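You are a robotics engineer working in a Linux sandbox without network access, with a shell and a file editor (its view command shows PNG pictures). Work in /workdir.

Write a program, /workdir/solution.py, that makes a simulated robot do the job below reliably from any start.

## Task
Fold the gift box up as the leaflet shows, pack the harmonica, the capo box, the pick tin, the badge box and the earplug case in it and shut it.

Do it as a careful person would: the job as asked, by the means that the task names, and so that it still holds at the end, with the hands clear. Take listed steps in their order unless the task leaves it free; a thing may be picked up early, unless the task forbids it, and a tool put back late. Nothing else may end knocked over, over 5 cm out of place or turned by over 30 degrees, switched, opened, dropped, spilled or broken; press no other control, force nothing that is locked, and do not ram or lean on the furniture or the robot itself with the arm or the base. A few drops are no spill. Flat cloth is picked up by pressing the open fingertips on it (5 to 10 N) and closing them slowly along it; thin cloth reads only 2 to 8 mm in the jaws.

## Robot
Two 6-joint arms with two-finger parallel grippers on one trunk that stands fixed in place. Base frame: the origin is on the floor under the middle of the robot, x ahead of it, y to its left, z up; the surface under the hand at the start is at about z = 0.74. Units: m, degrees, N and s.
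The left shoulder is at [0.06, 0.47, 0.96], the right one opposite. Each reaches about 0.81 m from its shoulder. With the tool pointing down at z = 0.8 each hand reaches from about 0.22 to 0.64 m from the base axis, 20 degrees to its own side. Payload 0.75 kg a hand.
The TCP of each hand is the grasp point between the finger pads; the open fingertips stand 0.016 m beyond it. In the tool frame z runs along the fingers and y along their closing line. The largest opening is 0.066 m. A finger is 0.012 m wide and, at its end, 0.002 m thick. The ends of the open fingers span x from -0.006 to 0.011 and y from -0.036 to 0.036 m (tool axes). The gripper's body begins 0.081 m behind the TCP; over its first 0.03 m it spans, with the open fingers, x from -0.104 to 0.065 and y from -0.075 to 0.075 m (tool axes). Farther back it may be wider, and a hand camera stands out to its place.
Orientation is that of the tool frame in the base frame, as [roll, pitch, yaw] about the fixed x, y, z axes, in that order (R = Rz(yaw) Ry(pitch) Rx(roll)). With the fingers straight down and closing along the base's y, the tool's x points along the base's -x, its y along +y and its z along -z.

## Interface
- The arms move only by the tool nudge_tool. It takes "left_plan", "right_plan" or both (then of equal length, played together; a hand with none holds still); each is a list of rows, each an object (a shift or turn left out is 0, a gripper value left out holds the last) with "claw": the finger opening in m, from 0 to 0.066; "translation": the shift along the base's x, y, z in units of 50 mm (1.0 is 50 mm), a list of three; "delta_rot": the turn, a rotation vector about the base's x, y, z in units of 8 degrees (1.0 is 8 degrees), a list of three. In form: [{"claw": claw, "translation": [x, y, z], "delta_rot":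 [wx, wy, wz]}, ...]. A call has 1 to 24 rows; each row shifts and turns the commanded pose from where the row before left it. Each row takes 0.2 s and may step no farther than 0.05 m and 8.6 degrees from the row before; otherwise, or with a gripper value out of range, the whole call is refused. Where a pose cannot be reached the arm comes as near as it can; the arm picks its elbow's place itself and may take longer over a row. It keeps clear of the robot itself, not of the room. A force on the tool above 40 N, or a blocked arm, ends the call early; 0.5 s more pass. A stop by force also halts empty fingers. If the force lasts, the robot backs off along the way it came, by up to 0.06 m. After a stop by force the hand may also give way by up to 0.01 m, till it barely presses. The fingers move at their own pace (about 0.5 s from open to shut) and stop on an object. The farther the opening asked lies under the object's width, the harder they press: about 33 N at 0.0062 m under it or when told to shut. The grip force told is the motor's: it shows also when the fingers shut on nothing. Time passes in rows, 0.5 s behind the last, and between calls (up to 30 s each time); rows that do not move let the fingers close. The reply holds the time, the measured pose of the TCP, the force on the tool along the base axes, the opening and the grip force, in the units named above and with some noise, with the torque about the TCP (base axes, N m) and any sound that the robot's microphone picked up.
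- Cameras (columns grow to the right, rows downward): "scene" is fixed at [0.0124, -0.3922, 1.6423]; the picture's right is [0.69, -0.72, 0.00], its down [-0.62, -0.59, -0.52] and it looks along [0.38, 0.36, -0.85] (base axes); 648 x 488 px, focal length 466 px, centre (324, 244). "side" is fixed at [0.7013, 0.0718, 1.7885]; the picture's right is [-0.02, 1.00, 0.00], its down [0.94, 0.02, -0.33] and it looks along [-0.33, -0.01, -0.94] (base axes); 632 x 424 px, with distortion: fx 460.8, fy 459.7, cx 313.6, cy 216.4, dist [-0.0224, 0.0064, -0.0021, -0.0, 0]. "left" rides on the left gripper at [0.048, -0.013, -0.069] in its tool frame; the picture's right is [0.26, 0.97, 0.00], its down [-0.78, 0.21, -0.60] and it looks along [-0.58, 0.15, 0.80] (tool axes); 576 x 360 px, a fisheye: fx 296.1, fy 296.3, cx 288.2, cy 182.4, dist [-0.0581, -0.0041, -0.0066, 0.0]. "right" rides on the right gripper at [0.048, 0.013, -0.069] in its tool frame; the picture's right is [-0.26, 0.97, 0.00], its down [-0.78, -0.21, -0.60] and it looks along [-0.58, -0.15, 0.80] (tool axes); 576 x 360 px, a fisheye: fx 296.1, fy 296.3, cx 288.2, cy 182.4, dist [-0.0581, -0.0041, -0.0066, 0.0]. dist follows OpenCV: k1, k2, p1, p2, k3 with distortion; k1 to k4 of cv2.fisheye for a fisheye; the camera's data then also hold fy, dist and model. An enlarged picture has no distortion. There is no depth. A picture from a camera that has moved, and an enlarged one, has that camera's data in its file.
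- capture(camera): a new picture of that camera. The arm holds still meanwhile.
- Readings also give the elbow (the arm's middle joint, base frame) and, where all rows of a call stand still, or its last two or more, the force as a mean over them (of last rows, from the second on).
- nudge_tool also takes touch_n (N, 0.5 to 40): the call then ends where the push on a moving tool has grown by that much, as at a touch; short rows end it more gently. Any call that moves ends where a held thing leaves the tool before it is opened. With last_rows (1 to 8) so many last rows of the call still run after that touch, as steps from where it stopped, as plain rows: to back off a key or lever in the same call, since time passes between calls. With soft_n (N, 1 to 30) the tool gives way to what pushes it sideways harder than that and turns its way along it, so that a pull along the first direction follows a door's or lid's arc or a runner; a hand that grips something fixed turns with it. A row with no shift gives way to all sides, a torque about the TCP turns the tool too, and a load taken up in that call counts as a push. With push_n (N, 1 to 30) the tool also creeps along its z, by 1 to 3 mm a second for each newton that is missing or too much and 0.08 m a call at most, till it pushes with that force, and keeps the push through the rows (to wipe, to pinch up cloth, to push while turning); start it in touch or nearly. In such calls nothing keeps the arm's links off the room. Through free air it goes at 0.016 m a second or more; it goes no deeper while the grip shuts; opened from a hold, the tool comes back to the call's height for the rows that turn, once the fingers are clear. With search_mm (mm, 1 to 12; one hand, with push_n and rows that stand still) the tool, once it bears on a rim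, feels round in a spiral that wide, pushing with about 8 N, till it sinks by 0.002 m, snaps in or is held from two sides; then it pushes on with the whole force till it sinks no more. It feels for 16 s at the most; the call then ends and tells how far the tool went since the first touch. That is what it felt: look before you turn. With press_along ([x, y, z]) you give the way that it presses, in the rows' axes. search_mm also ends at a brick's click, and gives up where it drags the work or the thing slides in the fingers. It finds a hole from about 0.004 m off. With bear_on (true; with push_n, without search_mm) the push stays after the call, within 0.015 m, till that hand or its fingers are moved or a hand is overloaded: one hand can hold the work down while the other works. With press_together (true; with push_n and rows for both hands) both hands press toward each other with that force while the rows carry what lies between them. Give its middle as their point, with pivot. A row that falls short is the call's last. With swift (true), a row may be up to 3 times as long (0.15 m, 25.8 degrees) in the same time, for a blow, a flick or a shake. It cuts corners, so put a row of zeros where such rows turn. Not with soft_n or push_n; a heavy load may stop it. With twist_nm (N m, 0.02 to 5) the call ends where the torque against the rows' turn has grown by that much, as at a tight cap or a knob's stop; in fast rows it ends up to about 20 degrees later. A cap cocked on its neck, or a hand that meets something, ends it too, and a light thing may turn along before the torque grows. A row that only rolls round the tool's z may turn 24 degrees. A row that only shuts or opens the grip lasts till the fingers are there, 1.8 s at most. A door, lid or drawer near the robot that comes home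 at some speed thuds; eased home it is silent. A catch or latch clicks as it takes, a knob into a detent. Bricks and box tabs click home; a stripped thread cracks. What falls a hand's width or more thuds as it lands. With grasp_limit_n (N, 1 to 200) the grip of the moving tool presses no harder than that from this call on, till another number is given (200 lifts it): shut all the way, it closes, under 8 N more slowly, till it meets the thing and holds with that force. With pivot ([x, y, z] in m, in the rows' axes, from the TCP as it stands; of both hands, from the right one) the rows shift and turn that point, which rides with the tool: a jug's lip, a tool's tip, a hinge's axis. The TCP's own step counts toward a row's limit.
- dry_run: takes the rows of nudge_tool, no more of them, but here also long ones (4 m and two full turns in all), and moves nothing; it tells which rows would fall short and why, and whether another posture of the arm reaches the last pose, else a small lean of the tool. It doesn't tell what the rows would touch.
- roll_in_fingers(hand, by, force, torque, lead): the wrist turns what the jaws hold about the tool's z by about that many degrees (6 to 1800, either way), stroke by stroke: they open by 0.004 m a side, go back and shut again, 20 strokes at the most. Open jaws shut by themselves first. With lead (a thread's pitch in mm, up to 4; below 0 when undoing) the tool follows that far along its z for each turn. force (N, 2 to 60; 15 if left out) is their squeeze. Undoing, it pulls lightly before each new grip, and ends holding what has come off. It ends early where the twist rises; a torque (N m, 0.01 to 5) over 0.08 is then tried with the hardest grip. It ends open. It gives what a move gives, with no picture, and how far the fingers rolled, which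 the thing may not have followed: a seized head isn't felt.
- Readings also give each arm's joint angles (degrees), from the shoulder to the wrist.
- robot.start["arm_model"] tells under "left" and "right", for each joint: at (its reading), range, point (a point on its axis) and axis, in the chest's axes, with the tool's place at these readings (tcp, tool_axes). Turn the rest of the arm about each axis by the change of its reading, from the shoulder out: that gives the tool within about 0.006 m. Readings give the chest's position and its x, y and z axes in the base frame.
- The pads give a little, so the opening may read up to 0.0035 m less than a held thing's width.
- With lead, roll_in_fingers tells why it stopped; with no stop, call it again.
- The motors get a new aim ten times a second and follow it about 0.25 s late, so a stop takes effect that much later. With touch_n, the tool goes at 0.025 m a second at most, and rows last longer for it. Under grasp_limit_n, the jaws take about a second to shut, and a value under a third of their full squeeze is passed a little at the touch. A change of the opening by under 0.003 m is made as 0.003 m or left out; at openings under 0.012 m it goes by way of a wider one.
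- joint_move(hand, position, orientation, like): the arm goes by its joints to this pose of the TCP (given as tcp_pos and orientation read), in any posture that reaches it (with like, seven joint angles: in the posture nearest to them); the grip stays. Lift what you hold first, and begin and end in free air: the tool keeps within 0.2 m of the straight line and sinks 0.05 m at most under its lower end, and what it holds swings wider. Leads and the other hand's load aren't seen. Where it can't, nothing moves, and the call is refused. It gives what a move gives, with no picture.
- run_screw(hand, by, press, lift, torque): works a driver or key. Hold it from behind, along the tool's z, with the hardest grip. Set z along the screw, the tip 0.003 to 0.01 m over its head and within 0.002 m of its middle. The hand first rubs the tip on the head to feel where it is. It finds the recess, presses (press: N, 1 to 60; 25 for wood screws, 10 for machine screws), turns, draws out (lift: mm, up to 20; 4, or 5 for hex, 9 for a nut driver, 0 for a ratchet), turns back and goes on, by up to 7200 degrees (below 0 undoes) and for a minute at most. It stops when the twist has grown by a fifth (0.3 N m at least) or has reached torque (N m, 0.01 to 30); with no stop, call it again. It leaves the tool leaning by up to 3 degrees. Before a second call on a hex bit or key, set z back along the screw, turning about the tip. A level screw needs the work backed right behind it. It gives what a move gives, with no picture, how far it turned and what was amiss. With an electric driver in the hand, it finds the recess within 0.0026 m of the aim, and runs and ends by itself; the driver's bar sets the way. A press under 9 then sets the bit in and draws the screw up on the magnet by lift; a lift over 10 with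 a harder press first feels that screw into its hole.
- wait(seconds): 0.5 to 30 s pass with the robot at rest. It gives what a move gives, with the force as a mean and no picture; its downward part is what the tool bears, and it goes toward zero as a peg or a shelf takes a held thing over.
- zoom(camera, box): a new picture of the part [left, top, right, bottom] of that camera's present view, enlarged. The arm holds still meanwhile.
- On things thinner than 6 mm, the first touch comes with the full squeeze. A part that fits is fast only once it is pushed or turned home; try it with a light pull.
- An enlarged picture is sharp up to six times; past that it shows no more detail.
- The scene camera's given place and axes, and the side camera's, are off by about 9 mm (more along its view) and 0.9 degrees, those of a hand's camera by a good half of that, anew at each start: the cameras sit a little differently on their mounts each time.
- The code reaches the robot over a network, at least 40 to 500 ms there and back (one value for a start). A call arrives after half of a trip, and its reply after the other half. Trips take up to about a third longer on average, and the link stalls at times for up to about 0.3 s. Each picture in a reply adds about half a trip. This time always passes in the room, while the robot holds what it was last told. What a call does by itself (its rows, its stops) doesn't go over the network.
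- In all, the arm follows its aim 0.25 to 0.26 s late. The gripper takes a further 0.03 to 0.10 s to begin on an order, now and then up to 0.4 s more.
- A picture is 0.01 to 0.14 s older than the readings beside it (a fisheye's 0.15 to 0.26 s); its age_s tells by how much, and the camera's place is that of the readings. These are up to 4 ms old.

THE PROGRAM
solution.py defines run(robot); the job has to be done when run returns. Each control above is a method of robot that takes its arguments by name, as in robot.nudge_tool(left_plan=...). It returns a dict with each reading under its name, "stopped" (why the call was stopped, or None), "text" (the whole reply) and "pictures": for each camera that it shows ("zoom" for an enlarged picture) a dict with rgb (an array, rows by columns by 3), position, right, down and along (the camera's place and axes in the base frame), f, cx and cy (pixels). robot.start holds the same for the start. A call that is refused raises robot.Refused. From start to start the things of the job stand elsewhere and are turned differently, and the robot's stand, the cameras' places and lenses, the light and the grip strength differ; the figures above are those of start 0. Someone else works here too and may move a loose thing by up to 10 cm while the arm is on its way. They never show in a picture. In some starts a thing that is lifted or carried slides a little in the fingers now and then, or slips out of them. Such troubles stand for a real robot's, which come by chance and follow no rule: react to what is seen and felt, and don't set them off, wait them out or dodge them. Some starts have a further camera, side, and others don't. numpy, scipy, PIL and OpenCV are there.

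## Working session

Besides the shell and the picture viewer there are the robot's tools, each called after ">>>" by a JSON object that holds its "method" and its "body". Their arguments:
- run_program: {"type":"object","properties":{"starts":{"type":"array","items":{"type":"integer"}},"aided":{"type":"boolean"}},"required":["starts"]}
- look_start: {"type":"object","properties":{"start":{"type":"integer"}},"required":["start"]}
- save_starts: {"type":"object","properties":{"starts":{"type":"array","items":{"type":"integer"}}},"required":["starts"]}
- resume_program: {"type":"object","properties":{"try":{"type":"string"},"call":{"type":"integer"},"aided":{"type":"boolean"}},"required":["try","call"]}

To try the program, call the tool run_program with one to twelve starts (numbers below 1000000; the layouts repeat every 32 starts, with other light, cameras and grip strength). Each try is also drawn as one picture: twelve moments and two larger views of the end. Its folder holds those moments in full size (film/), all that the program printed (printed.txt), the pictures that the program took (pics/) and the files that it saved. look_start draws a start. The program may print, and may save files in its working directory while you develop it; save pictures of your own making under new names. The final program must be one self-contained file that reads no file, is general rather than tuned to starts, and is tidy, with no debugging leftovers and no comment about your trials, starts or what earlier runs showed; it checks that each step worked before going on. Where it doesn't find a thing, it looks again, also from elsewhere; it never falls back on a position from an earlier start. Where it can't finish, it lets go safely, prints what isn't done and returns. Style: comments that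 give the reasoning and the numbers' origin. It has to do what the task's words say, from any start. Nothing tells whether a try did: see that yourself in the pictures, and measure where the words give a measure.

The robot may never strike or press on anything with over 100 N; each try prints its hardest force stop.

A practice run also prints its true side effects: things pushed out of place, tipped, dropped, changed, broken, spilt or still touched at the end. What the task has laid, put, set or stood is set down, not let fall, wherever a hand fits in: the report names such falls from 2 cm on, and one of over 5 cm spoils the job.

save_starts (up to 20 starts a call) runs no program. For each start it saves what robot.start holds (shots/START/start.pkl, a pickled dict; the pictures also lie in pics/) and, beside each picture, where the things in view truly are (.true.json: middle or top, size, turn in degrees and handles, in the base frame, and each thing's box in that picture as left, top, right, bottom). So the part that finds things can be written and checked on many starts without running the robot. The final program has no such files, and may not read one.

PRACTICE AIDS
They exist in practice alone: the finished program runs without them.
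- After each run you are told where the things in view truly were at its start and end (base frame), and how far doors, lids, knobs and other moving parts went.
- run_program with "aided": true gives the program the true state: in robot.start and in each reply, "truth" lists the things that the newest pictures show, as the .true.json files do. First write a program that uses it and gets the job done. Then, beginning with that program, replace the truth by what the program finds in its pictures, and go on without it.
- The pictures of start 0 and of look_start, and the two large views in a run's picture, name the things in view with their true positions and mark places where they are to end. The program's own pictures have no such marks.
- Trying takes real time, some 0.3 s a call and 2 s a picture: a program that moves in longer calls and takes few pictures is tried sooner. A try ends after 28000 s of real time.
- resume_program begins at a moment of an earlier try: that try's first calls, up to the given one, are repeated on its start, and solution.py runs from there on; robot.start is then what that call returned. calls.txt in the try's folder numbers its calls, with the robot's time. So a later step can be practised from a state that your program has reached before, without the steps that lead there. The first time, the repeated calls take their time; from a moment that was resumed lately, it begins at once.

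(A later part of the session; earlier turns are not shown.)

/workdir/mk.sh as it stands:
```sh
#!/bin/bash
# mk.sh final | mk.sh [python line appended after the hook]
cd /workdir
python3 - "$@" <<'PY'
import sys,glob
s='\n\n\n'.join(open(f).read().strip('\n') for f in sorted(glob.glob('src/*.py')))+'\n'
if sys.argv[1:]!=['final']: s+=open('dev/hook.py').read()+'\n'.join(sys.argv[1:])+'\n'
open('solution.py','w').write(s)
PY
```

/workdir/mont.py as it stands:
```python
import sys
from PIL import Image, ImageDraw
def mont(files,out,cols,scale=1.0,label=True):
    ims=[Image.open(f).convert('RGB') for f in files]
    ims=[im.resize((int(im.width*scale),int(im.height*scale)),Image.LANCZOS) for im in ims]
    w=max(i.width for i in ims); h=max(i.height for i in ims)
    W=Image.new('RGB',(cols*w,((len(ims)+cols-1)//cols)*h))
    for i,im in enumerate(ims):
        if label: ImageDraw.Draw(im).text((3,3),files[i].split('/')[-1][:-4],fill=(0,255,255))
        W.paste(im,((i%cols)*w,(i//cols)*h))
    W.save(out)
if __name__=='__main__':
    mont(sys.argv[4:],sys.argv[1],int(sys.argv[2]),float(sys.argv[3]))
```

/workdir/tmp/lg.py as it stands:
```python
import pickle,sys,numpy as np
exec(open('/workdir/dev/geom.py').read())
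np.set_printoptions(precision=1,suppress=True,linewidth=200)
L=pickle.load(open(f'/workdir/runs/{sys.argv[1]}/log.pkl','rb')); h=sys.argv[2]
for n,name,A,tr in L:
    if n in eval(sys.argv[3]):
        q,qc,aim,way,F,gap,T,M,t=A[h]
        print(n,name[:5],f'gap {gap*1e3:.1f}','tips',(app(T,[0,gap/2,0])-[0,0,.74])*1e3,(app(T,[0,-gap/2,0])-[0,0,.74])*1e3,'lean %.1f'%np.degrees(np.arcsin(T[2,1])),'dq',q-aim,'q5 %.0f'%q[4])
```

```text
start 209: the program ran to its end; ended at 1951 s after 866 calls; force stops 0; side effects: none; picture: runs/080_start209/film.png
truly, at the start (base frame, m): gift box middle [0.504, -0.024, 0.741], turned 10.0 degrees; harmonica middle [0.528, -0.445, 0.75], turned -8.0 degrees; gift box inside top [0.504, -0.023, 0.743], turned 10.0 degrees; capo box middle [0.563, -0.323, 0.75], turned 151.0 degrees; pick tin middle [0.418, -0.343, 0.749], turned -118.0 degrees; badge box middle [0.429, 0.353, 0.749], turned 91.0 degrees; earplug case middle [0.529, 0.364, 0.75], turned -85.0 degrees; gift box left front ear middle [0.402, -0.147, 0.741], turned to -0.0 degrees (shut 90.0, open 0.0); gift box left back ear middle [0.365, 0.055, 0.741], turned to 0.0 degrees (shut 90.0, open 0.0); gift box left lid wing middle [0.357, 0.157, 0.741], turned to 0.0 degrees (shut 90.0, open 0.0); gift box left side middle [0.383, -0.046, 0.741], turned to 0.0 degrees (shut 90.0, open 0.0); gift box inner wall middle [0.533, -0.184, 0.741], turned to -0.0 degrees (shut 90.0, open 0.0); gift box wall top middle [0.528, -0.155, 0.741], turned to -0.0 degrees (shut 90.0, open 0.0); gift box front wall middle [0.523, -0.126, 0.741], turned to -0.0 degrees (shut 90.0, open 0.0); gift box back wall middle [0.486, 0.077, 0.741], turned to -0.0 degrees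 (shut 90.0, open 0.0); gift box lid middle [0.468, 0.174, 0.741], turned to 0.0 degrees (shut 90.0, open 0.0)
truly, at the end (base frame, m): gift box middle [0.379, -0.016, 0.741], turned 0.0 degrees; harmonica middle [0.357, 0.029, 0.753], turned 0.0 degrees; gift box inside top [0.379, -0.014, 0.743], turned 0.0 degrees; capo box middle [0.342, -0.005, 0.753], turned 178.0 degrees; pick tin middle [0.425, -0.042, 0.752], turned -1.0 degrees; badge box middle [0.35, -0.057, 0.752], turned -179.0 degrees; earplug case middle [0.432, 0.019, 0.753], turned -26.0 degrees; gift box wall top middle [0.378, -0.089, 0.794], turned to 90.6 degrees (shut 90.0, open 0.0); gift box left front ear middle [0.311, -0.089, 0.768], turned to 89.6 degrees (shut 90.0, open 0.0); gift box front wall middle [0.378, -0.092, 0.768], turned to 89.5 degrees (shut 90.0, open 0.0); gift box inner wall middle [0.378, -0.085, 0.768], turned to 88.6 degrees (shut 90.0, open 0.0); gift box lid flap middle [0.378, -0.081, 0.772], turned to 87.3 degrees (shut 90.0, open 0.0); gift box left back ear middle [0.311, 0.058, 0.768], turned to 89.5 degrees (shut 90.0, open 0.0); gift box back wall middle [0.379, 0.062, 0.768], turned to 87.6 degrees (shut 90.0, open 0.0); gift box right front ear middle [0.446, -0.089, 0.768], turned to 89.6 degrees (shut 90.0, open 0.0); gift box right back ear middle [0.446, 0.058, 0.768], turned to 89.5 degrees (shut 90.0, open 0.0)
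truly, parts that move: gift box left front ear turns from 90 (shut) to 0 (open) degrees: -0 at the start, -69.4 to 143.3 on the way, 89.6 at the end; gift box left back ear turns from 90 (shut) to 0 (open) degrees: 0 at the start, -69.7 to 141.4 on the way, 89.5 at the end; gift box left lid wing turns from 90 (shut) to 0 (open) degrees: 0 at the start, 0 to 156 on the way, 89.2 at the end; gift box left side turns from 90 (shut) to 0 (open) degrees: 0 at the start, 0 to 159.6 on the way, 89.3 at the end; gift box inner wall turns from 90 (shut) to 0 (open) degrees: -0 at the start, -0 to 127.4 on the way, 88.6 at the end; gift box wall top turns from 90 (shut) to 0 (open) degrees: -0 at the start, -0.1 to 93.8 on the way, 90.6 at the end; gift box front wall turns from 90 (shut) to 0 (open) degrees: -0 at the start, -0.1 to 90.5 on the way, 89.5 at the end; gift box back wall turns from 90 (shut) to 0 (open) degrees: -0 at the start, -2.2 to 90.7 on the way, 87.6 at the end
raise the near side: not done yet
raise the far side: not done yet
raise the far wing: not done yet
raise the flap: not done yet
The box is folded, packed and shut.

start 210: the program ran to its end; ended at 2073 s after 947 calls; force stops 0; side effects: none; picture: runs/080_start210/film.png
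truly, at the start (base frame, m): gift box middle [0.376, -0.088, 0.741], turned 19.0 degrees; harmonica middle [0.591, -0.317, 0.75], turned -15.0 degrees; gift box inside top [0.375, -0.086, 0.743], turned 19.0 degrees; capo box middle [0.485, -0.391, 0.75], turned -85.0 degrees; pick tin middle [0.363, -0.396, 0.749], turned 58.0 degrees; badge box middle [0.323, 0.286, 0.749], turned 31.0 degrees; earplug case middle [0.518, 0.291, 0.75], turned -108.0 degrees; gift box lid middle [0.31, 0.102, 0.741], turned to -0.0 degrees (shut 90.0, open 0.0); gift box back wall middle [0.342, 0.01, 0.741], turned to -0.0 degrees (shut 90.0, open 0.0); gift box right lid wing middle [0.415, 0.142, 0.741], turned to 0.0 degrees (shut 90.0, open 0.0); gift box inner wall middle [0.429, -0.242, 0.741], turned to -0.0 degrees (shut 90.0, open 0.0); gift box right back ear middle [0.459, 0.049, 0.741], turned to 0.0 degrees (shut 90.0, open 0.0); gift box lid flap middle [0.28, 0.191, 0.741], turned to 0.0 degrees (shut 90.0, open 0.0); gift box left lid wing middle [0.203, 0.069, 0.741], turned to 0.0 degrees (shut 90.0, open 0.0); gift box wall top middle [0.42, -0.214, 0.741], turned to -0.0 degrees (shut 90.0, open 0.0); gift box left back ear middle [0.226, -0.031, 0.741], turned to 0.0 degrees (shut 90.0, open 0.0)
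truly, at the end (base frame, m): gift box middle [0.375, -0.008, 0.741], turned 2.0 degrees; harmonica middle [0.351, 0.037, 0.753], turned 2.0 degrees; gift box inside top [0.375, -0.006, 0.743], turned 2.0 degrees; capo box middle [0.344, 0.0, 0.753], turned -178.0 degrees; pick tin middle [0.424, -0.031, 0.752], turned -179.0 degrees; badge box middle [0.345, -0.052, 0.752], turned -179.0 degrees; earplug case middle [0.432, 0.027, 0.753], turned -152.0 degrees; gift box left front ear middle [0.311, -0.084, 0.768], turned to 89.6 degrees (shut 90.0, open 0.0); gift box wall top middle [0.378, -0.081, 0.794], turned to 91.0 degrees (shut 90.0, open 0.0); gift box front wall middle [0.379, -0.085, 0.768], turned to 89.5 degrees (shut 90.0, open 0.0); gift box inner wall middle [0.378, -0.078, 0.768], turned to 88.3 degrees (shut 90.0, open 0.0); gift box left back ear middle [0.305, 0.063, 0.768], turned to 89.5 degrees (shut 90.0, open 0.0); gift box lid flap middle [0.378, -0.073, 0.772], turned to 87.3 degrees (shut 90.0, open 0.0); gift box back wall middle [0.372, 0.07, 0.768], turned to 87.6 degrees (shut 90.0, open 0.0); gift box right front ear middle [0.446, -0.078, 0.768], turned to 89.6 degrees (shut 90.0, open 0.0); gift box right back ear middle [0.44, 0.068, 0.768], turned to 89.5 degrees (shut 90.0, open 0.0)
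truly, parts that move: gift box lid turns from 90 (shut) to 0 (open) degrees: -0 at the start, -0.5 to 92.5 on the way, 92.5 at the end; gift box back wall turns from 90 (shut) to 0 (open) degrees: -0 at the start, -1.6 to 90.6 on the way, 87.6 at the end; gift box right lid wing turns from 90 (shut) to 0 (open) degrees: 0 at the start, 0 to 160.1 on the way, 95.4 at the end; gift box inner wall turns from 90 (shut) to 0 (open) degrees: -0 at the start, -0 to 126.3 on the way, 88.3 at the end; gift box right back ear turns from 90 (shut) to 0 (open) degrees: 0 at the start, -73.1 to 156.3 on the way, 89.5 at the end; gift box lid flap turns from 90 (shut) to 0 (open) degrees: 0 at the start, 0 to 128.2 on the way, 87.3 at the end; gift box left lid wing turns from 90 (shut) to 0 (open) degrees: 0 at the start, 0 to 157.8 on the way, 89.2 at the end; gift box wall top turns from 90 (shut) to 0 (open) degrees: -0 at the start, -0.9 to 93.8 on the way, 91 at the end
slide the box: not done yet
The box is folded, packed and shut.

start 211: the program ran to its end; ended at 1423 s after 674 calls; force stops 0; side effects: none; picture: runs/080_start211/film.png
truly, at the start (base frame, m): gift box middle [0.413, -0.071, 0.741], turned 22.0 degrees; harmonica middle [0.429, -0.414, 0.75], turned 101.0 degrees; gift box inside top [0.413, -0.069, 0.743], turned 22.0 degrees; capo box middle [0.536, -0.385, 0.75], turned 11.0 degrees; pick tin middle [0.275, -0.324, 0.749], turned -169.0 degrees; badge box middle [0.445, 0.287, 0.749], turned 43.0 degrees; earplug case middle [0.554, 0.402, 0.75], turned -29.0 degrees; gift box lid middle [0.338, 0.116, 0.741], turned to 0.0 degrees (shut 90.0, open 0.0); gift box back wall middle [0.375, 0.025, 0.741], turned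 to -0.0 degrees (shut 90.0, open 0.0); gift box inner wall middle [0.474, -0.221, 0.741], turned to -0.0 degrees (shut 90.0, open 0.0); gift box left lid wing middle [0.233, 0.077, 0.741], turned to 0.0 degrees (shut 90.0, open 0.0); gift box left front ear middle [0.338, -0.212, 0.741], turned to -0.0 degrees (shut 90.0, open 0.0); gift box right lid wing middle [0.441, 0.161, 0.741], turned to 0.0 degrees (shut 90.0, open 0.0); gift box lid flap middle [0.303, 0.203, 0.741], turned to 0.0 degrees (shut 90.0, open 0.0); gift box wall top middle [0.463, -0.194, 0.741], turned to -0.0 degrees (shut 90.0, open 0.0); gift box left back ear middle [0.261, -0.022, 0.741], turned to 0.0 degrees (shut 90.0, open 0.0)
truly, at the end (base frame, m): gift box middle [0.424, -0.07, 0.742], turned 0.0 degrees; harmonica middle [0.429, -0.442, 0.75], turned 180.0 degrees; gift box inside top [0.424, -0.069, 0.743], turned 0.0 degrees; capo box middle [0.536, -0.385, 0.75], turned 11.0 degrees; pick tin middle [0.275, -0.324, 0.749], turned -169.0 degrees; badge box middle [0.39, 0.359, 0.749], turned 0.0 degrees; earplug case middle [0.554, 0.402, 0.75], turned -29.0 degrees; gift box lid middle [0.425, 0.131, 0.741], turned to 0.0 degrees (shut 90.0, open 0.0); gift box lid flap middle [0.425, 0.224, 0.742], turned to 0.1 degrees (shut 90.0, open 0.0); gift box left lid wing middle [0.32, 0.135, 0.757], turned to 52.2 degrees (shut 90.0, open 0.0); gift box right lid wing middle [0.537, 0.134, 0.742], turned to 0.2 degrees (shut 90.0, open 0.0); gift box back wall middle [0.424, 0.033, 0.742], turned to -0.0 degrees (shut 90.0, open 0.0); gift box left back ear middle [0.356, 0.008, 0.768], turned to 81.2 degrees (shut 90.0, open 0.0); gift box right back ear middle [0.492, 0.001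, 0.768], turned to 92.4 degrees (shut 90.0, open 0.0); gift box right side middle [0.521, -0.071, 0.768], turned to 89.2 degrees (shut 90.0, open 0.0); gift box left side middle [0.327, -0.07, 0.768], turned to 89.1 degrees (shut 90.0, open 0.0)
truly, parts that move: gift box lid turns from 90 (shut) to 0 (open) degrees: 0 at the start, -1.2 to 0 on the way, 0 at the end; gift box back wall turns from 90 (shut) to 0 (open) degrees: -0 at the start, -2.2 to 1.3 on the way, -0 at the end; gift box inner wall turns from 90 (shut) to 0 (open) degrees: -0 at the start, -0 to 127.6 on the way, 92.7 at the end; gift box left lid wing turns from 90 (shut) to 0 (open) degrees: 0 at the start, 0 to 96.8 on the way, 52.2 at the end; gift box left front ear turns from 90 (shut) to 0 (open) degrees: -0 at the start, -64.3 to 143.9 on the way, 89.6 at the end; gift box right lid wing turns from 90 (shut) to 0 (open) degrees: 0 at the start, 0 to 0.8 on the way, 0.2 at the end; gift box lid flap turns from 90 (shut) to 0 (open) degrees: 0 at the start, 0 to 0.4 on the way, 0.1 at the end; gift box wall top turns from 90 (shut) to 0 (open) degrees: -0 at the start, -0.2 to 89 on the way, 86.5 at the end
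raise the far side: not done yet
raise the far wing: not done yet
raise the far wing: not done yet
raise the far wing: not done yet
raise the far wing: the left hand cannot reach [0.535 0.149 0.74 ]
raise the far wing: not done yet
raise the far wing: the left hand cannot reach [0.532 0.15  0.74 ]
raise the far wing: not done yet
raise the far wing: not done yet
raise the far wing: the left hand cannot reach [0.533 0.149 0.74 ]
raise the far wing: not done yet
raise the far wing: the left hand cannot reach [0.532 0.149 0.74 ]
raise the far wing: not done yet
raise the far wing: the left hand cannot reach [0.534 0.146 0.74 ]
raise the far wing: not done yet
Stopped: could not raise the far wing. Not done: fold the wings and the flap; raise the back wall; pack the harmonica; pack the capo box; pack the pick tin; pack the badge box; pack the earplug case; shut the box.
```

```bash
cd /workdir && ls runs/080_start211 runs/080_start211/film && ls runs/080_start211/pics | tail -40 | tr '\n' ' ' && tail -5 runs/080_start211/calls.txt && grep -n capture runs/080_start211/calls.txt | tail -26 | tr '\n' ';'
```

```text
runs/080_start211:
calls.txt
film
film.png
pics
printed.txt
solution.py

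runs/080_start211/film:
00_0s.png
01_37s.png
02_93s.png
03_137s.png
04_216s.png
05_306s.png
06_480s.png
07_673s.png
08_835s.png
09_1000s.png
10_1233s.png
11_1423s.png
551_left.json 551_left.png 569_left.json 569_left.png 573_left.json 573_left.png 589_left.json 589_left.png 593_left.json 593_left.png 610_left.json 610_left.png 614_left.json 614_left.png 629_left.json 629_left.png 633_left.json 633_left.png 644_left.json 644_left.png 649_left.json 649_left.png 660_left.json 660_left.png 664_left.json 664_left.png 680_left.json 680_left.png 684_left.json 684_left.png 696_left.json 696_left.png 700_left.json 700_left.png 711_left.json 711_left.png 715_left.json 715_left.png 726_left.json 726_left.png 670 1417.5 s nudge_tool
671 1418.7 s nudge_tool
672 1419.8 s nudge_tool
673 1421.2 s nudge_tool
674 1422.8 s nudge_tool
373:373 836.3 s capture;411:411 926.0 s capture;421:421 964.9 s capture;433:433 1014.2 s capture;455:455 1058.0 s capture;459:459 1063.5 s capture;494:494 1138.1 s capture;511:511 1171.6 s capture;515:515 1176.8 s capture;531:531 1206.4 s capture;535:535 1211.9 s capture;551:551 1241.9 s capture;555:555 1247.2 s capture;570:570 1275.9 s capture;574:574 1281.3 s capture;585:585 1295.8 s capture;589:589 1301.2 s capture;600:600 1315.8 s capture;604:604 1321.2 s capture;620:620 1350.8 s capture;624:624 1356.3 s capture;635:635 1371.2 s capture;639:639 1376.5 s capture;650:650 1391.2 s capture;654:654 1396.4 s capture;665:665 1410.9 s capture;
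```

View /workdir/runs/080_start211/film.png

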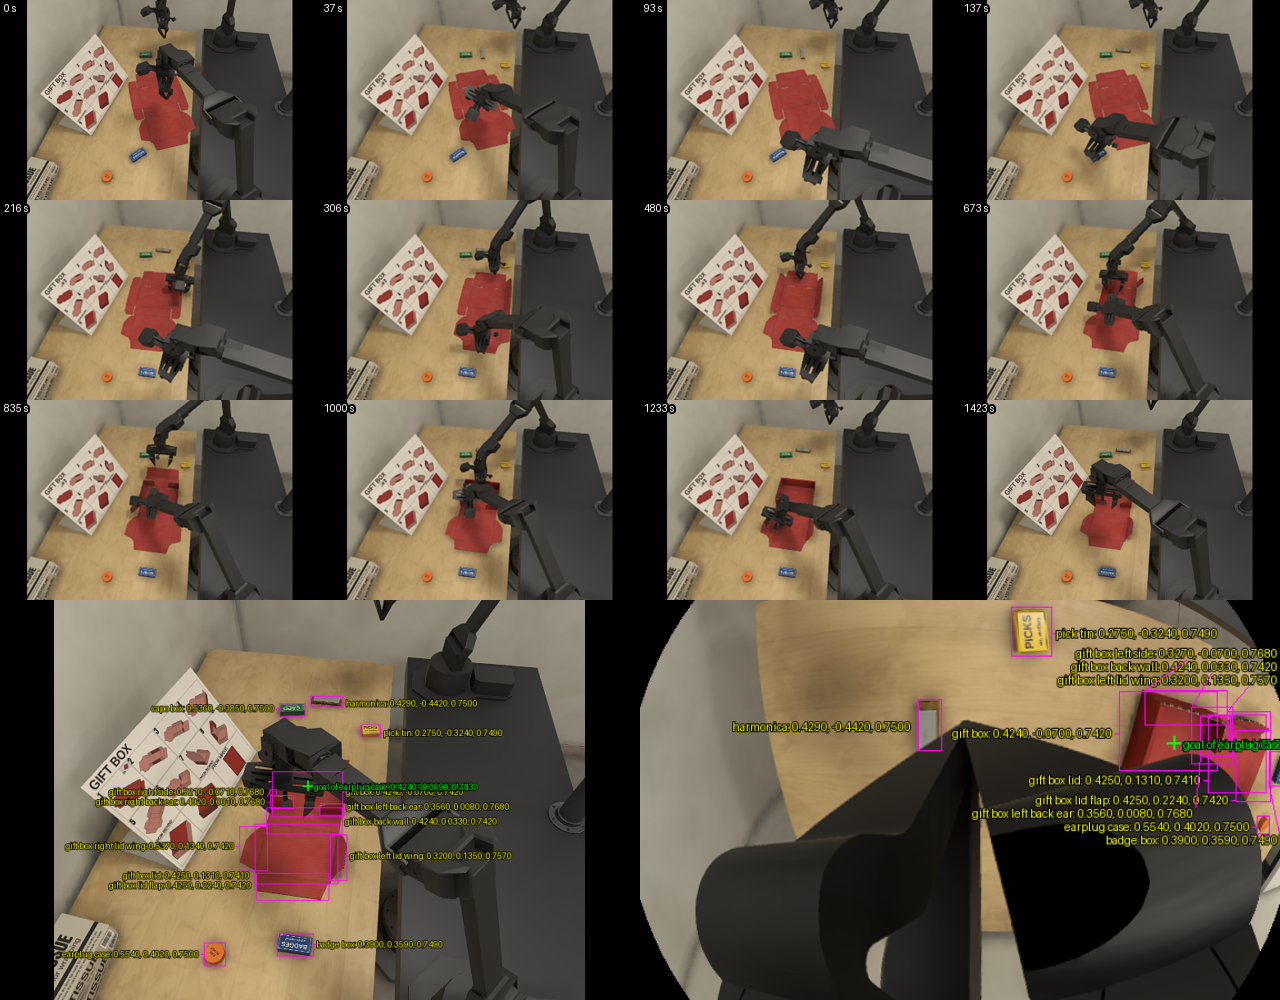

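```bash
cd /workdir && ls runs/080_start211/pics/*.png | tail -21 | xargs -n1 basename | tr '\n' ' ' && python3 mont.py tmp/m211.png 4 0.6 $(ls runs/080_start211/pics/*.png | tail -20) && sed -n 511,575p runs/080_start211/calls.txt | tr '\n' ';'
```

```text
515_left.png 551_left.png 569_left.png 573_left.png 589_left.png 593_left.png 610_left.png 614_left.png 629_left.png 633_left.png 644_left.png 649_left.png 660_left.png 664_left.png 680_left.png 684_left.png 696_left.png 700_left.png 711_left.png 715_left.png 726_left.png 511 1171.6 s capture;512 1172.9 s nudge_tool;513 1175.3 s nudge_tool;514 1176.5 s wait;515 1176.8 s capture;516 1178.7 s nudge_tool;517 1179.8 s nudge_tool;518 1181.2 s nudge_tool;519 1182.8 s nudge_tool;520 1184.3 s nudge_tool;521 1185.4 s nudge_tool;522 1186.4 s nudge_tool;523 1192.1 s nudge_tool;524 1193.1 s nudge_tool;525 1197.9 s nudge_tool;526 1199.2 s nudge_tool;527 1201.5 s nudge_tool;528 1202.7 s nudge_tool;529 1204.9 s nudge_tool;530 1206.1 s wait;531 1206.4 s capture;532 1207.9 s nudge_tool;533 1210.3 s nudge_tool;534 1211.6 s wait;535 1211.9 s capture;536 1213.7 s nudge_tool;537 1214.9 s nudge_tool;538 1216.2 s nudge_tool;539 1217.9 s nudge_tool;540 1219.5 s nudge_tool;541 1220.5 s nudge_tool;542 1221.4 s nudge_tool;543 1227.2 s nudge_tool;544 1228.2 s nudge_tool;545 1233.2 s nudge_tool;546 1234.6 s nudge_tool;547 1236.8 s nudge_tool;548 1238.0 s nudge_tool;549 1240.4 s nudge_tool;550 1241.6 s wait;551 1241.9 s capture;552 1243.3 s nudge_tool;553 1245.7 s nudge_tool;554 1246.9 s wait;555 1247.2 s capture;556 1249.0 s nudge_tool;557 1250.2 s nudge_tool;558 1251.6 s nudge_tool;559 1253.3 s nudge_tool;560 1254.9 s nudge_tool;561 1255.9 s nudge_tool;562 1261.7 s nudge_tool;563 1262.6 s nudge_tool;564 1267.4 s nudge_tool;565 1268.8 s nudge_tool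;566 1271.0 s nudge_tool;567 1272.2 s nudge_tool;568 1274.3 s nudge_tool;569 1275.6 s wait;570 1275.9 s capture;571 1277.2 s nudge_tool;572 1279.8 s nudge_tool;573 1281.0 s wait;574 1281.3 s capture;575 1283.1 s nudge_tool;
```

View /workdir/tmp/m211.png

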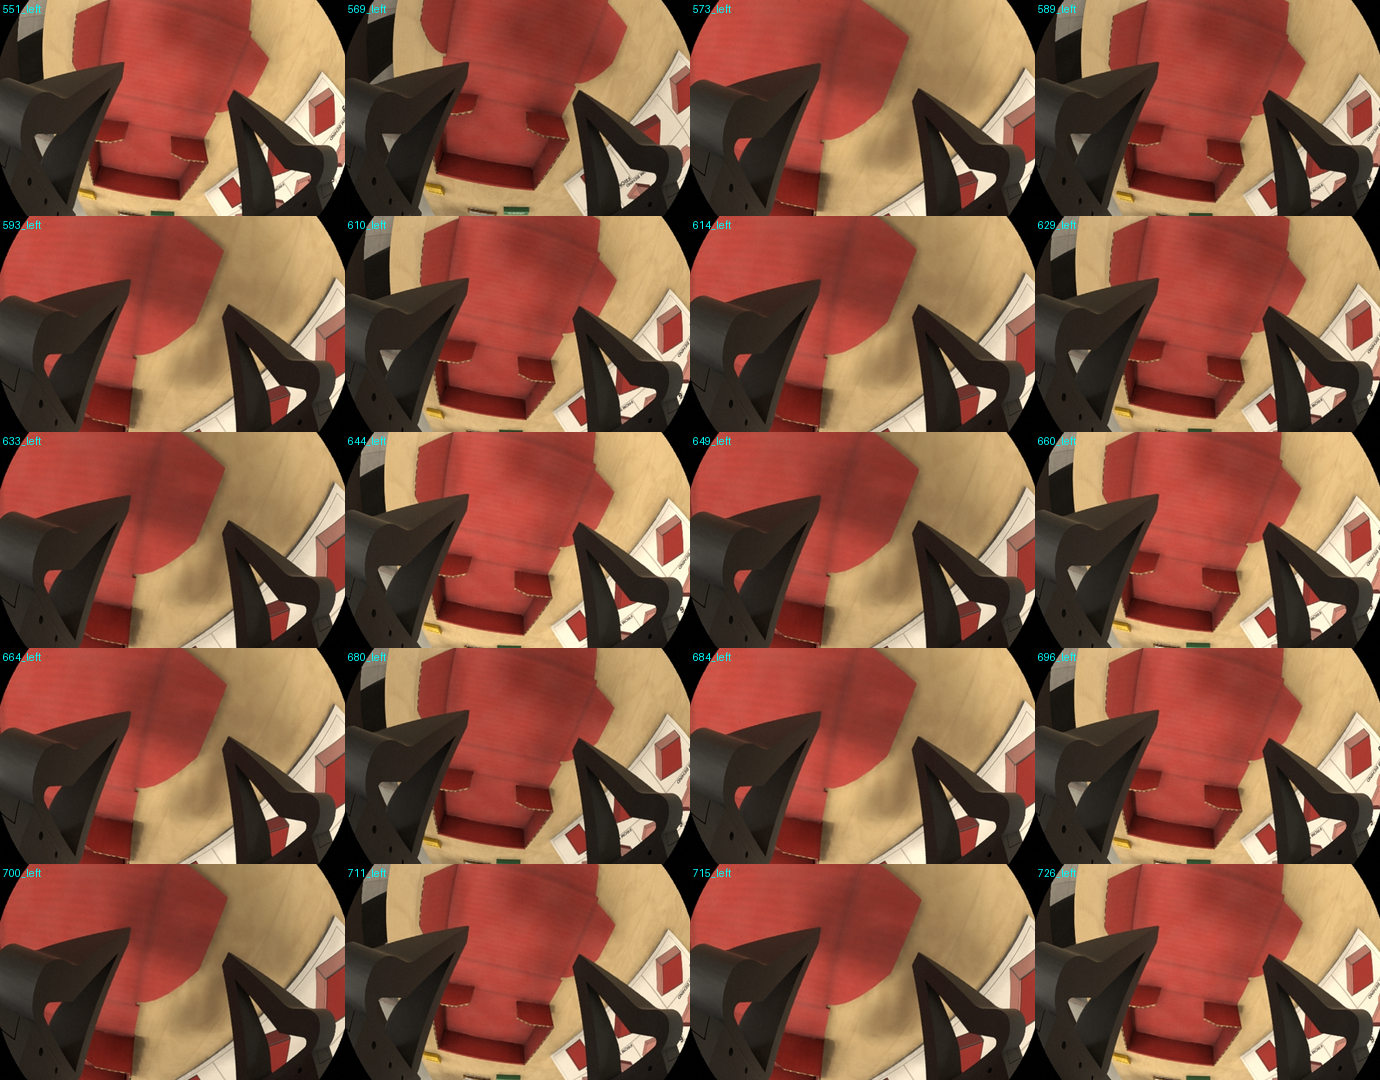

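```bash
cd /workdir && cp solution.py tmp/solution_080.py && ./mk.sh "LAST=7" && cat tmp/det.py && ls tmp/*.py dev/*.py | tr '\n' ' '
```

```text
import sys,glob,pickle,numpy as np
np.set_printoptions(precision=1,suppress=True,linewidth=200)
d=glob.glob("/workdir/runs/%03d_start%s"%(int(sys.argv[1].split(":")[0]),sys.argv[1].split(":")[1]))[0]; L=pickle.load(open(d+'/log.pkl','rb'))
a,b=int(sys.argv[2]),int(sys.argv[3])
for r in L:
    if a<=r['n']<=b:
        print(r['n'],r['name'],r['time'],r['stack'][:4])
        for h,A in r.get('arms',{}).items():
            if h in r['hands']: print('   ',h,A['at'],'gap',A['gap'],'cmdF',A['force'],'F',r['F'][h],'q',A['q'],'\n       axes z',A['T'][:3,2].round(2).tolist(),'pos',(A['T'][:3,3]*1e3))
        T={t['name']:t for t in r['truth'] or []}
        if 'gift box' in T: print('    box',np.array(T['gift box']['centre'])*1e3,T['gift box'].get('yaw'),T['gift box'].get('tilt'),{k:v for k,v in r['angles'].items() if abs(v)>1})
dev/armgap.py dev/base.py dev/calib.py dev/creases.py dev/e1.py dev/e10.py dev/e11.py dev/e12.py dev/e13.py dev/e14.py dev/e15.py dev/e16.py dev/e17.py dev/e18.py dev/e19.py dev/e2.py dev/e20.py dev/e21.py dev/e22.py dev/e23.py dev/e24.py dev/e25.py dev/e3.py dev/e4.py dev/e5.py dev/e6.py dev/e7.py dev/e8.py dev/e9.py dev/final.py dev/fits.py dev/fold.py dev/forces.py dev/geom.py dev/hook.py dev/inner.py dev/jolts.py dev/kin.py dev/mock.py dev/mock2.py dev/motion.py dev/seat.py dev/shape.py dev/slides.py dev/vision.py tmp/calfit.py tmp/cf.py tmp/col.py tmp/col2.py tmp/cover.py tmp/det.py tmp/e1.py tmp/e2.py tmp/e3.py tmp/e4.py tmp/e5.py tmp/e6.py tmp/ed.py tmp/edge.py tmp/fe.py tmp/ff.py tmp/fing.py tmp/fit.py tmp/fitk.py tmp/flatfit.py tmp/foot.py tmp/foot2.py tmp/incarry.py tmp/la.py tmp/lag.py tmp/lag2.py tmp/lay.py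 tmp/lb.py tmp/lf.py tmp/lg.py tmp/low.py tmp/others.py tmp/overbend.py tmp/ph.py tmp/puts.py tmp/rect.py tmp/s.py tmp/s1.py tmp/slips.py tmp/slots.py tmp/solution_080.py tmp/tb.py tmp/ti.py tmp/tilts.py tmp/top.py tmp/tumb.py 
```

>>> {"method": "run_program", "body": {"starts": [211,209,202], "aided": true}}

```text
start 211: the program ran to its end; ended at 1626 s after 713 calls; force stops 0; side effects: gift box is still touched; picture: runs/081_start211/film.png
truly, at the start (base frame, m): gift box middle [0.413, -0.071, 0.741], turned 22.0 degrees; harmonica middle [0.429, -0.414, 0.75], turned 101.0 degrees; gift box inside top [0.413, -0.069, 0.743], turned 22.0 degrees; capo box middle [0.536, -0.385, 0.75], turned 11.0 degrees; pick tin middle [0.275, -0.324, 0.749], turned -169.0 degrees; badge box middle [0.445, 0.287, 0.749], turned 43.0 degrees; earplug case middle [0.554, 0.402, 0.75], turned -29.0 degrees; gift box lid middle [0.338, 0.116, 0.741], turned to 0.0 degrees (shut 90.0, open 0.0); gift box back wall middle [0.375, 0.025, 0.741], turned to -0.0 degrees (shut 90.0, open 0.0); gift box inner wall middle [0.474, -0.221, 0.741], turned to -0.0 degrees (shut 90.0, open 0.0); gift box left lid wing middle [0.233, 0.077, 0.741], turned to 0.0 degrees (shut 90.0, open 0.0); gift box left front ear middle [0.338, -0.212, 0.741], turned to -0.0 degrees (shut 90.0, open 0.0); gift box right lid wing middle [0.441, 0.161, 0.741], turned to 0.0 degrees (shut 90.0, open 0.0); gift box lid flap middle [0.303, 0.203, 0.741], turned to 0.0 degrees (shut 90.0, open 0.0); gift box wall top middle [0.463, -0.194, 0.741], turned to -0.0 degrees (shut 90.0, open 0.0); gift box left back ear middle [0.261, -0.022, 0.741], turned to 0.0 degrees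 (shut 90.0, open 0.0)
truly, at the end (base frame, m): gift box middle [0.411, -0.062, 0.741], turned 1.0 degrees; harmonica middle [0.353, -0.444, 0.75], turned -1.0 degrees; gift box inside top [0.411, -0.061, 0.743], turned 1.0 degrees; capo box middle [0.536, -0.385, 0.75], turned 11.0 degrees; pick tin middle [0.275, -0.324, 0.749], turned -169.0 degrees; badge box middle [0.391, 0.359, 0.749], turned 0.0 degrees; earplug case middle [0.554, 0.402, 0.75], turned -29.0 degrees; gift box back wall middle [0.409, 0.041, 0.742], turned to 0.0 degrees (shut 90.0, open 0.0); gift box right back ear middle [0.477, 0.011, 0.768], turned to 92.0 degrees (shut 90.0, open 0.0); gift box left back ear middle [0.342, 0.014, 0.768], turned to 81.3 degrees (shut 90.0, open 0.0); gift box inner wall middle [0.413, -0.132, 0.768], turned to 88.7 degrees (shut 90.0, open 0.0); gift box right side middle [0.508, -0.06, 0.768], turned to 89.6 degrees (shut 90.0, open 0.0); gift box left side middle [0.315, -0.065, 0.768], turned to 89.6 degrees (shut 90.0, open 0.0); gift box front wall middle [0.413, -0.139, 0.768], turned to 89.5 degrees (shut 90.0, open 0.0); gift box wall top middle [0.413, -0.136, 0.794], turned to 90.6 degrees (shut 90.0, open 0.0); gift box right front ear middle [0.48, -0.134, 0.768], turned to 89.6 degrees (shut 90.0, open 0.0)
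truly, parts that move: gift box lid turns from 90 (shut) to 0 (open) degrees: 0 at the start, -0.4 to 0.1 on the way, -0 at the end; gift box back wall turns from 90 (shut) to 0 (open) degrees: -0 at the start, -1.8 to 2.1 on the way, 0 at the end; gift box inner wall turns from 90 (shut) to 0 (open) degrees: -0 at the start, -0 to 124.9 on the way, 88.7 at the end; gift box left lid wing turns from 90 (shut) to 0 (open) degrees: 0 at the start, 0 to 156.9 on the way, 94 at the end; gift box left front ear turns from 90 (shut) to 0 (open) degrees: -0 at the start, -63.6 to 144.3 on the way, 89.6 at the end; gift box right lid wing turns from 90 (shut) to 0 (open) degrees: 0 at the start, 0 to 162.2 on the way, 97.2 at the end; gift box lid flap turns from 90 (shut) to 0 (open) degrees: 0 at the start, 0 to 128.3 on the way, 76 at the end; gift box wall top turns from 90 (shut) to 0 (open) degrees: -0 at the start, -0.1 to 93.8 on the way, 90.6 at the end
[0@0] [1@56] move the harmonica: the harmonica is not between the fingers
[2@130] raise the far side: not done yet
[3@372] [4@397] 444 !! ['heard: click, click']
[5@453] [6@486] raise the far wing: not done yet
DONE 713

start 209: the program ran to its end; ended at 1480 s after 639 calls; force stops 0; side effects: gift box is still touched; picture: runs/081_start209/film.png
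truly, at the start (base frame, m): gift box middle [0.504, -0.024, 0.741], turned 10.0 degrees; harmonica middle [0.528, -0.445, 0.75], turned -8.0 degrees; gift box inside top [0.504, -0.023, 0.743], turned 10.0 degrees; capo box middle [0.563, -0.323, 0.75], turned 151.0 degrees; pick tin middle [0.418, -0.343, 0.749], turned -118.0 degrees; badge box middle [0.429, 0.353, 0.749], turned 91.0 degrees; earplug case middle [0.529, 0.364, 0.75], turned -85.0 degrees; gift box left front ear middle [0.402, -0.147, 0.741], turned to -0.0 degrees (shut 90.0, open 0.0); gift box left back ear middle [0.365, 0.055, 0.741], turned to 0.0 degrees (shut 90.0, open 0.0); gift box left lid wing middle [0.357, 0.157, 0.741], turned to 0.0 degrees (shut 90.0, open 0.0); gift box left side middle [0.383, -0.046, 0.741], turned to 0.0 degrees (shut 90.0, open 0.0); gift box inner wall middle [0.533, -0.184, 0.741], turned to -0.0 degrees (shut 90.0, open 0.0); gift box wall top middle [0.528, -0.155, 0.741], turned to -0.0 degrees (shut 90.0, open 0.0); gift box front wall middle [0.523, -0.126, 0.741], turned to -0.0 degrees (shut 90.0, open 0.0); gift box back wall middle [0.486, 0.077, 0.741], turned to -0.0 degrees (shut 90.0, open 0.0); gift box lid middle [0.468, 0.174, 0.741], turned to 0.0 degrees (shut 90.0, open 0.0)
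truly, at the end (base frame, m): gift box middle [0.402, -0.055, 0.741], turned 1.0 degrees; harmonica middle [0.528, -0.445, 0.75], turned -8.0 degrees; gift box inside top [0.402, -0.053, 0.743], turned 1.0 degrees; capo box middle [0.563, -0.323, 0.75], turned 151.0 degrees; pick tin middle [0.42, -0.444, 0.749], turned 179.0 degrees; badge box middle [0.429, 0.353, 0.749], turned 91.0 degrees; earplug case middle [0.529, 0.364, 0.75], turned -85.0 degrees; gift box back wall middle [0.4, 0.048, 0.742], turned to 0.0 degrees (shut 90.0, open 0.0); gift box right back ear middle [0.468, 0.019, 0.768], turned to 92.0 degrees (shut 90.0, open 0.0); gift box left back ear middle [0.333, 0.021, 0.768], turned to 81.7 degrees (shut 90.0, open 0.0); gift box inner wall middle [0.404, -0.125, 0.768], turned to 88.7 degrees (shut 90.0, open 0.0); gift box right side middle [0.499, -0.053, 0.768], turned to 89.7 degrees (shut 90.0, open 0.0); gift box left side middle [0.305, -0.057, 0.768], turned to 89.7 degrees (shut 90.0, open 0.0); gift box front wall middle [0.404, -0.132, 0.768], turned to 89.5 degrees (shut 90.0, open 0.0); gift box wall top middle [0.404, -0.128, 0.795], turned to 90.5 degrees (shut 90.0, open 0.0); gift box right front ear middle [0.471, -0.127, 0.768], turned to 89.6 degrees (shut 90.0, open 0.0)
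truly, parts that move: gift box left front ear turns from 90 (shut) to 0 (open) degrees: -0 at the start, -63.2 to 142.6 on the way, 89.6 at the end; gift box left back ear turns from 90 (shut) to 0 (open) degrees: 0 at the start, -63.5 to 138.1 on the way, 81.7 at the end; gift box left lid wing turns from 90 (shut) to 0 (open) degrees: 0 at the start, 0 to 157.8 on the way, 94.5 at the end; gift box left side turns from 90 (shut) to 0 (open) degrees: 0 at the start, 0 to 157.7 on the way, 89.7 at the end; gift box inner wall turns from 90 (shut) to 0 (open) degrees: -0 at the start, -0 to 126.6 on the way, 88.7 at the end; gift box wall top turns from 90 (shut) to 0 (open) degrees: -0 at the start, -2.3 to 93.8 on the way, 90.5 at the end; gift box front wall turns from 90 (shut) to 0 (open) degrees: -0 at the start, -0.1 to 90.5 on the way, 89.5 at the end; gift box back wall turns from 90 (shut) to 0 (open) degrees: -0 at the start, -2.1 to 1.6 on the way, 0 at the end
[0@0] [1@52] [2@78] [3@296] [4@321] 368 !! ['heard: click, click']
[5@376] [6@409] raise the near wing: not done yet
raise the far wing: not done yet
DONE 639

start 202: the program ran to its end; ended at 1462 s after 647 calls; force stops 1, the hardest at 40 N; side effects: gift box is still touched; picture: runs/081_start202/film.png
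truly, at the start (base frame, m): gift box middle [0.472, -0.04, 0.741], turned 1.0 degrees; harmonica middle [0.608, -0.33, 0.75], turned 71.0 degrees; gift box inside top [0.472, -0.038, 0.743], turned 1.0 degrees; capo box middle [0.488, -0.298, 0.75], turned 0.0 degrees; pick tin middle [0.413, -0.428, 0.749], turned 99.0 degrees; badge box middle [0.453, 0.371, 0.749], turned -154.0 degrees; earplug case middle [0.608, 0.32, 0.75], turned 125.0 degrees; gift box left back ear middle [0.348, 0.061, 0.741], turned to 0.0 degrees (shut 90.0, open 0.0); gift box left front ear middle [0.351, -0.144, 0.741], turned to -0.0 degrees (shut 90.0, open 0.0); gift box left lid wing middle [0.357, 0.163, 0.741], turned to 0.0 degrees (shut 90.0, open 0.0); gift box wall top middle [0.474, -0.173, 0.741], turned to -0.0 degrees (shut 90.0, open 0.0); gift box inner wall middle [0.475, -0.202, 0.741], turned to -0.0 degrees (shut 90.0, open 0.0); gift box front wall middle [0.474, -0.143, 0.741], turned to -0.0 degrees (shut 90.0, open 0.0); gift box left side middle [0.349, -0.042, 0.741], turned to 0.0 degrees (shut 90.0, open 0.0); gift box back wall middle [0.471, 0.063, 0.741], turned to -0.0 degrees (shut 90.0, open 0.0); gift box lid middle [0.469, 0.161, 0.741], turned to 0.0 degrees (shut 90.0, open 0.0)
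truly, at the end (base frame, m): gift box middle [0.402, -0.066, 0.741], turned 0.0 degrees; harmonica middle [0.608, -0.33, 0.75], turned 71.0 degrees; gift box inside top [0.402, -0.064, 0.743], turned 0.0 degrees; capo box middle [0.514, -0.445, 0.75], turned 0.0 degrees; pick tin middle [0.414, -0.443, 0.749], turned 179.0 degrees; badge box middle [0.453, 0.371, 0.749], turned -154.0 degrees; earplug case middle [0.608, 0.32, 0.75], turned 125.0 degrees; gift box back wall middle [0.402, 0.037, 0.742], turned to 0.0 degrees (shut 90.0, open 0.0); gift box right back ear middle [0.47, 0.006, 0.768], turned to 91.4 degrees (shut 90.0, open 0.0); gift box left back ear middle [0.334, 0.01, 0.768], turned to 84.1 degrees (shut 90.0, open 0.0); gift box inner wall middle [0.402, -0.136, 0.769], turned to 92.5 degrees (shut 90.0, open 0.0); gift box right side middle [0.499, -0.066, 0.768], turned to 89.2 degrees (shut 90.0, open 0.0); gift box left side middle [0.305, -0.066, 0.768], turned to 89.2 degrees (shut 90.0, open 0.0); gift box front wall middle [0.402, -0.143, 0.768], turned to 89.5 degrees (shut 90.0, open 0.0); gift box wall top middle [0.402, -0.139, 0.795], turned to 86.8 degrees (shut 90.0, open 0.0); gift box right front ear middle [0.469, -0.139, 0.768], turned to 89.6 degrees (shut 90.0, open 0.0)
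truly, parts that move: gift box left back ear turns from 90 (shut) to 0 (open) degrees: 0 at the start, -64.9 to 141.7 on the way, 84.1 at the end; gift box left front ear turns from 90 (shut) to 0 (open) degrees: -0 at the start, -64.6 to 144.6 on the way, 89.6 at the end; gift box left lid wing turns from 90 (shut) to 0 (open) degrees: 0 at the start, 0 to 156.2 on the way, 93.5 at the end; gift box wall top turns from 90 (shut) to 0 (open) degrees: -0 at the start, -0.1 to 88.9 on the way, 86.8 at the end; gift box inner wall turns from 90 (shut) to 0 (open) degrees: -0 at the start, -0 to 128.3 on the way, 92.5 at the end; gift box front wall turns from 90 (shut) to 0 (open) degrees: -0 at the start, -0.1 to 90.6 on the way, 89.5 at the end; gift box left side turns from 90 (shut) to 0 (open) degrees: 0 at the start, 0 to 158.1 on the way, 89.2 at the end; gift box back wall turns from 90 (shut) to 0 (open) degrees: -0 at the start, -1.8 to 1.7 on the way, 0 at the end
[0@0] [1@52] [2@94] [3@324] [4@349] 397 !! ['heard: click, click']
402 !! ['stopped in row 8 (left hand): the force on the tool passed i']
lock the front wall: stopped in row 8 (left hand): the force on the tool passed its limit at 40 N (the readings are from after the stop); the commanded pose is now the measured one
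[5@409] [6@442] raise the near wing: not done yet
DONE 647
```

```bash
cd /workdir && cat dev/creases.py && python3 dev/creases.py 81 2>&1 | head -50; python3 lg.py 81:211 515 590 | cut -c1-200
```

```text
import sys,glob,pickle,numpy as np
for a in sys.argv[1:]:
  for d in sorted(glob.glob(f'/workdir/runs/{a}*')):
    L=pickle.load(open(d+'/log.pkl','rb')); print(d[14:]); line=''; hands=[]; A={}
    for r in L:
        st=[s.split(':')[0] for s in r['stack']]; hands=r.get('hands') or hands; A.update(r.get('angles',{}))
        if 'crease' not in st: continue
        if 'strokes' in st:
            g=r['arms'][hands[0]]['gap']; line+=(' c' if 'claw' in st else ',')+f'{g:.0f}'+('!' if r['text'] else '')
        if 'bent' in st and 'fit' in r:
            print('  ',r['n'],r['fit'].split(' ',0)[0].split(']')[-1].split(')')[0][5:].strip()+')',line); line=''
/workdir/runs/081_start211 1 713
515 strokes/claw l[-112 217 3] e[2 -0 1] g49 near front ear:90 near back ear:82 near side:90 far back ear:92 <gift 421 -64 742 1 0> 
516 strokes/lean_to l[-112 217 3] e[-2 -0 1] g49  
517 strokes/lean_to l[-109 216 16] e[-2 -1 1] g46 near wing:35 
518 crease/strokes l[-108 215 16] e[-1 -2 2] g48 near wing:12 
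519 strokes/lean_to l[-113 214 5] e[1 -3 2] g58  <gift 425 -67 742 1 0> 
520 strokes/push l[-113 214 4] e[1 -3 1] g58  
521 strokes/claw l[-110 215 4] e[4 -2 1] g48  
522 strokes/lean_to l[-110 215 4] e[-1 -2 1] g47  
523 strokes/lean_to l[-104 214 20] e[-2 -3 1] g42 near wing:56 far side:90 
524 crease/strokes l[-103 213 21] e[-1 -4 2] g44 near wing:25 
525 strokes/lean_to l[-114 214 5] e[0 -3 2] g59  
526 strokes/push l[-114 215 4] e[0 -2 1] g59  
527 strokes/claw l[-111 217 4] e[3 -0 1] g39  <gift 422 -65 742 1 0> 
528 strokes/lean_to l[-110 216 4] e[-5 -1 1] g39  
529 strokes/lean_to l[-102 213 18] e[-3 -4 2] g36 near wing:75 
530 crease/strokes l[-100 212 19] e[-1 -5 3] g39 near wing:69 
531 strokes/lean_to l[-112 214 5] e[2 -3 2] g58 near wing:36 <gift 425 -65 742 0 0> 
532 strokes/push l[-113 214 4] e[2 -2 1] g58  
533 strokes/claw l[-108 216 4] e[6 -1 1] g34 near wing:39 <gift 419 -62 742 0 0> 
534 strokes/lean_to l[-100 216 4] e[3 -1 1] g18 near wing:65 
535 strokes/lean_to l[-93 213 8] e[-1 -4 -1] g11 near wing:116 <gift 423 -64 742 1 0> 
536 strokes/lean_to l[-90 214 5] e[1 -3 2] g3 near wing:98 
537 strokes/lean_to l[-111 215 5] e[4 -2 2] g58 near wing:63 <gift 426 -64 742 0 0> 
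538 fold_wings_and_flap/crease l[-112 215 10] e[3 -2 -1] g58  
539 crease/rise l[-114 216 81] e[1 -1 0] g58  
540 go/claw l[-114 215 82] e[1 -2 1] g66  
541 raised/go l[-1 235 132] e[-1 -2 2] g66  
542 raised/wait  
543 crease/raised  fit 0.94 moved [ 3.7 -0.2] off [-8.8  0.3] 0.3 near wing:64(63)
544 go/claw l[-7 236 131] e[-0 -1 1] g0  
545 hold/go l[-13 294 13] e[1 -1 1] g0  
546 drag/hold l[-14 295 4] e[1 0 2] g0  
547 hold/push l[-14 295 4] e[1 0 2] g0  
548 hold/go r[2 -4 16] e[2 1 4] g0 inner:88 top:91 front:90 far front ear:90 
549 drag/hold r[0 -4 4] e[0 1 2] g0  
550 hold/push r[0 -4 4] e[0 1 2] g0  
551 slide/drag l[-17 295 4] e[4 -1 2] g0 r[-4 -4 5] e[4 0 3] g0  <gift 422 -63 741 0 0> 
552 slide/drag l[-29 297 4] e[5 -1 2] g0 r[-16 -3 4] e[5 -1 2] g0  <gift 411 -62 741 1 0> 
553 slide/drag l[-29 297 4] e[5 -1 2] g0 r[-16 -3 4] e[5 -1 2] g0  
554 seen_there/rise l[-17 297 19] e[-3 2 -3] g0  
555 seen_there/rise r[-2 -9 17] e[-2 -4 -5] g0  
556 seen_there/park r[-125 -340 237] e[0 -0 -3] g0  
557 go/claw l[-16 296 21] e[-2 1 -1] g66  
558 seen_there/go l[-0 180 131] e[-0 0 1] g66  
559 seen_there/wait  
560 slide/seen_there  fit 0.94 moved [ 5.8 -0.7] off [-9.2  1.3] -0.5 
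561 go/claw l[-5 180 131] e[-1 -1 1] g58  
562 land/go l[114 217 32] e[-0 0 1] g58  
563 land/wait  
564 crease/land  fit 0.98 moved [-0.3 -0.1] off [-9.5  1.2] -0.6 
565 crease/land l[113 220 7] e[-1 3 -3] g58  
566 crease/land l[115 217 5] e[1 0 2] g58  
567 land/push l[116 217 4] e[1 -0 1] g59  
568 land/lean_to l[116 216 4] e[2 -1 5] g58  
569 land/lean_to l[117 216 2] e[2 -1 2] g57  
570 land/lean_to l[117 216 2] e[2 -1 1] g57  
571 land/lean_to l[117 216 3] e[3 -1 2] g58  
572 strokes/claw l[115 216 3] e[0 -1 2] g50  
573 strokes/lean_to l[114 216 3] e[4 -1 2] g50  
574 strokes/lean_to l[104 216 12] e[-3 -1 -3] g32 far wing:6 
575 fold_wings_and_flap/crease l[105 217 20] e[-3 0 -2] g32  
576 crease/rise l[107 216 90] e[-0 -1 -3] g32  
577 go/claw l[108 216 91] e[1 -1 -2] g66  
578 raised/go l[-1 235 128] e[-1 -2 -2] g66  
579 raised/wait  
580 crease/raised  fit 0.94 moved [ 2.4 -1.6] off [-9.1  0.6] 0.2 far wing:6(6)
581 go/claw l[-6 239 128] e[-3 0 -2] g58  
582 land/go l[115 217 33] e[0 -0 2] g58  
583 land/wait  
584 crease/land  fit 0.98 moved [0.2 1.4] off [-8.9  2. ] 0.0 
585 crease/land l[112 220 7] e[-3 3 -3] g58  
586 crease/land l[115 218 5] e[1 1 2] g58  
587 land/push l[116 217 5] e[2 -0 2] g59  
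588 land/lean_to l[116 217 4] e[2 -0 5] g58  
589 land/lean_to l[117 216 3] e[2 -1 2] g57  
590 land/lean_to l[117 216 3] e[3 -1 2] g58  
```

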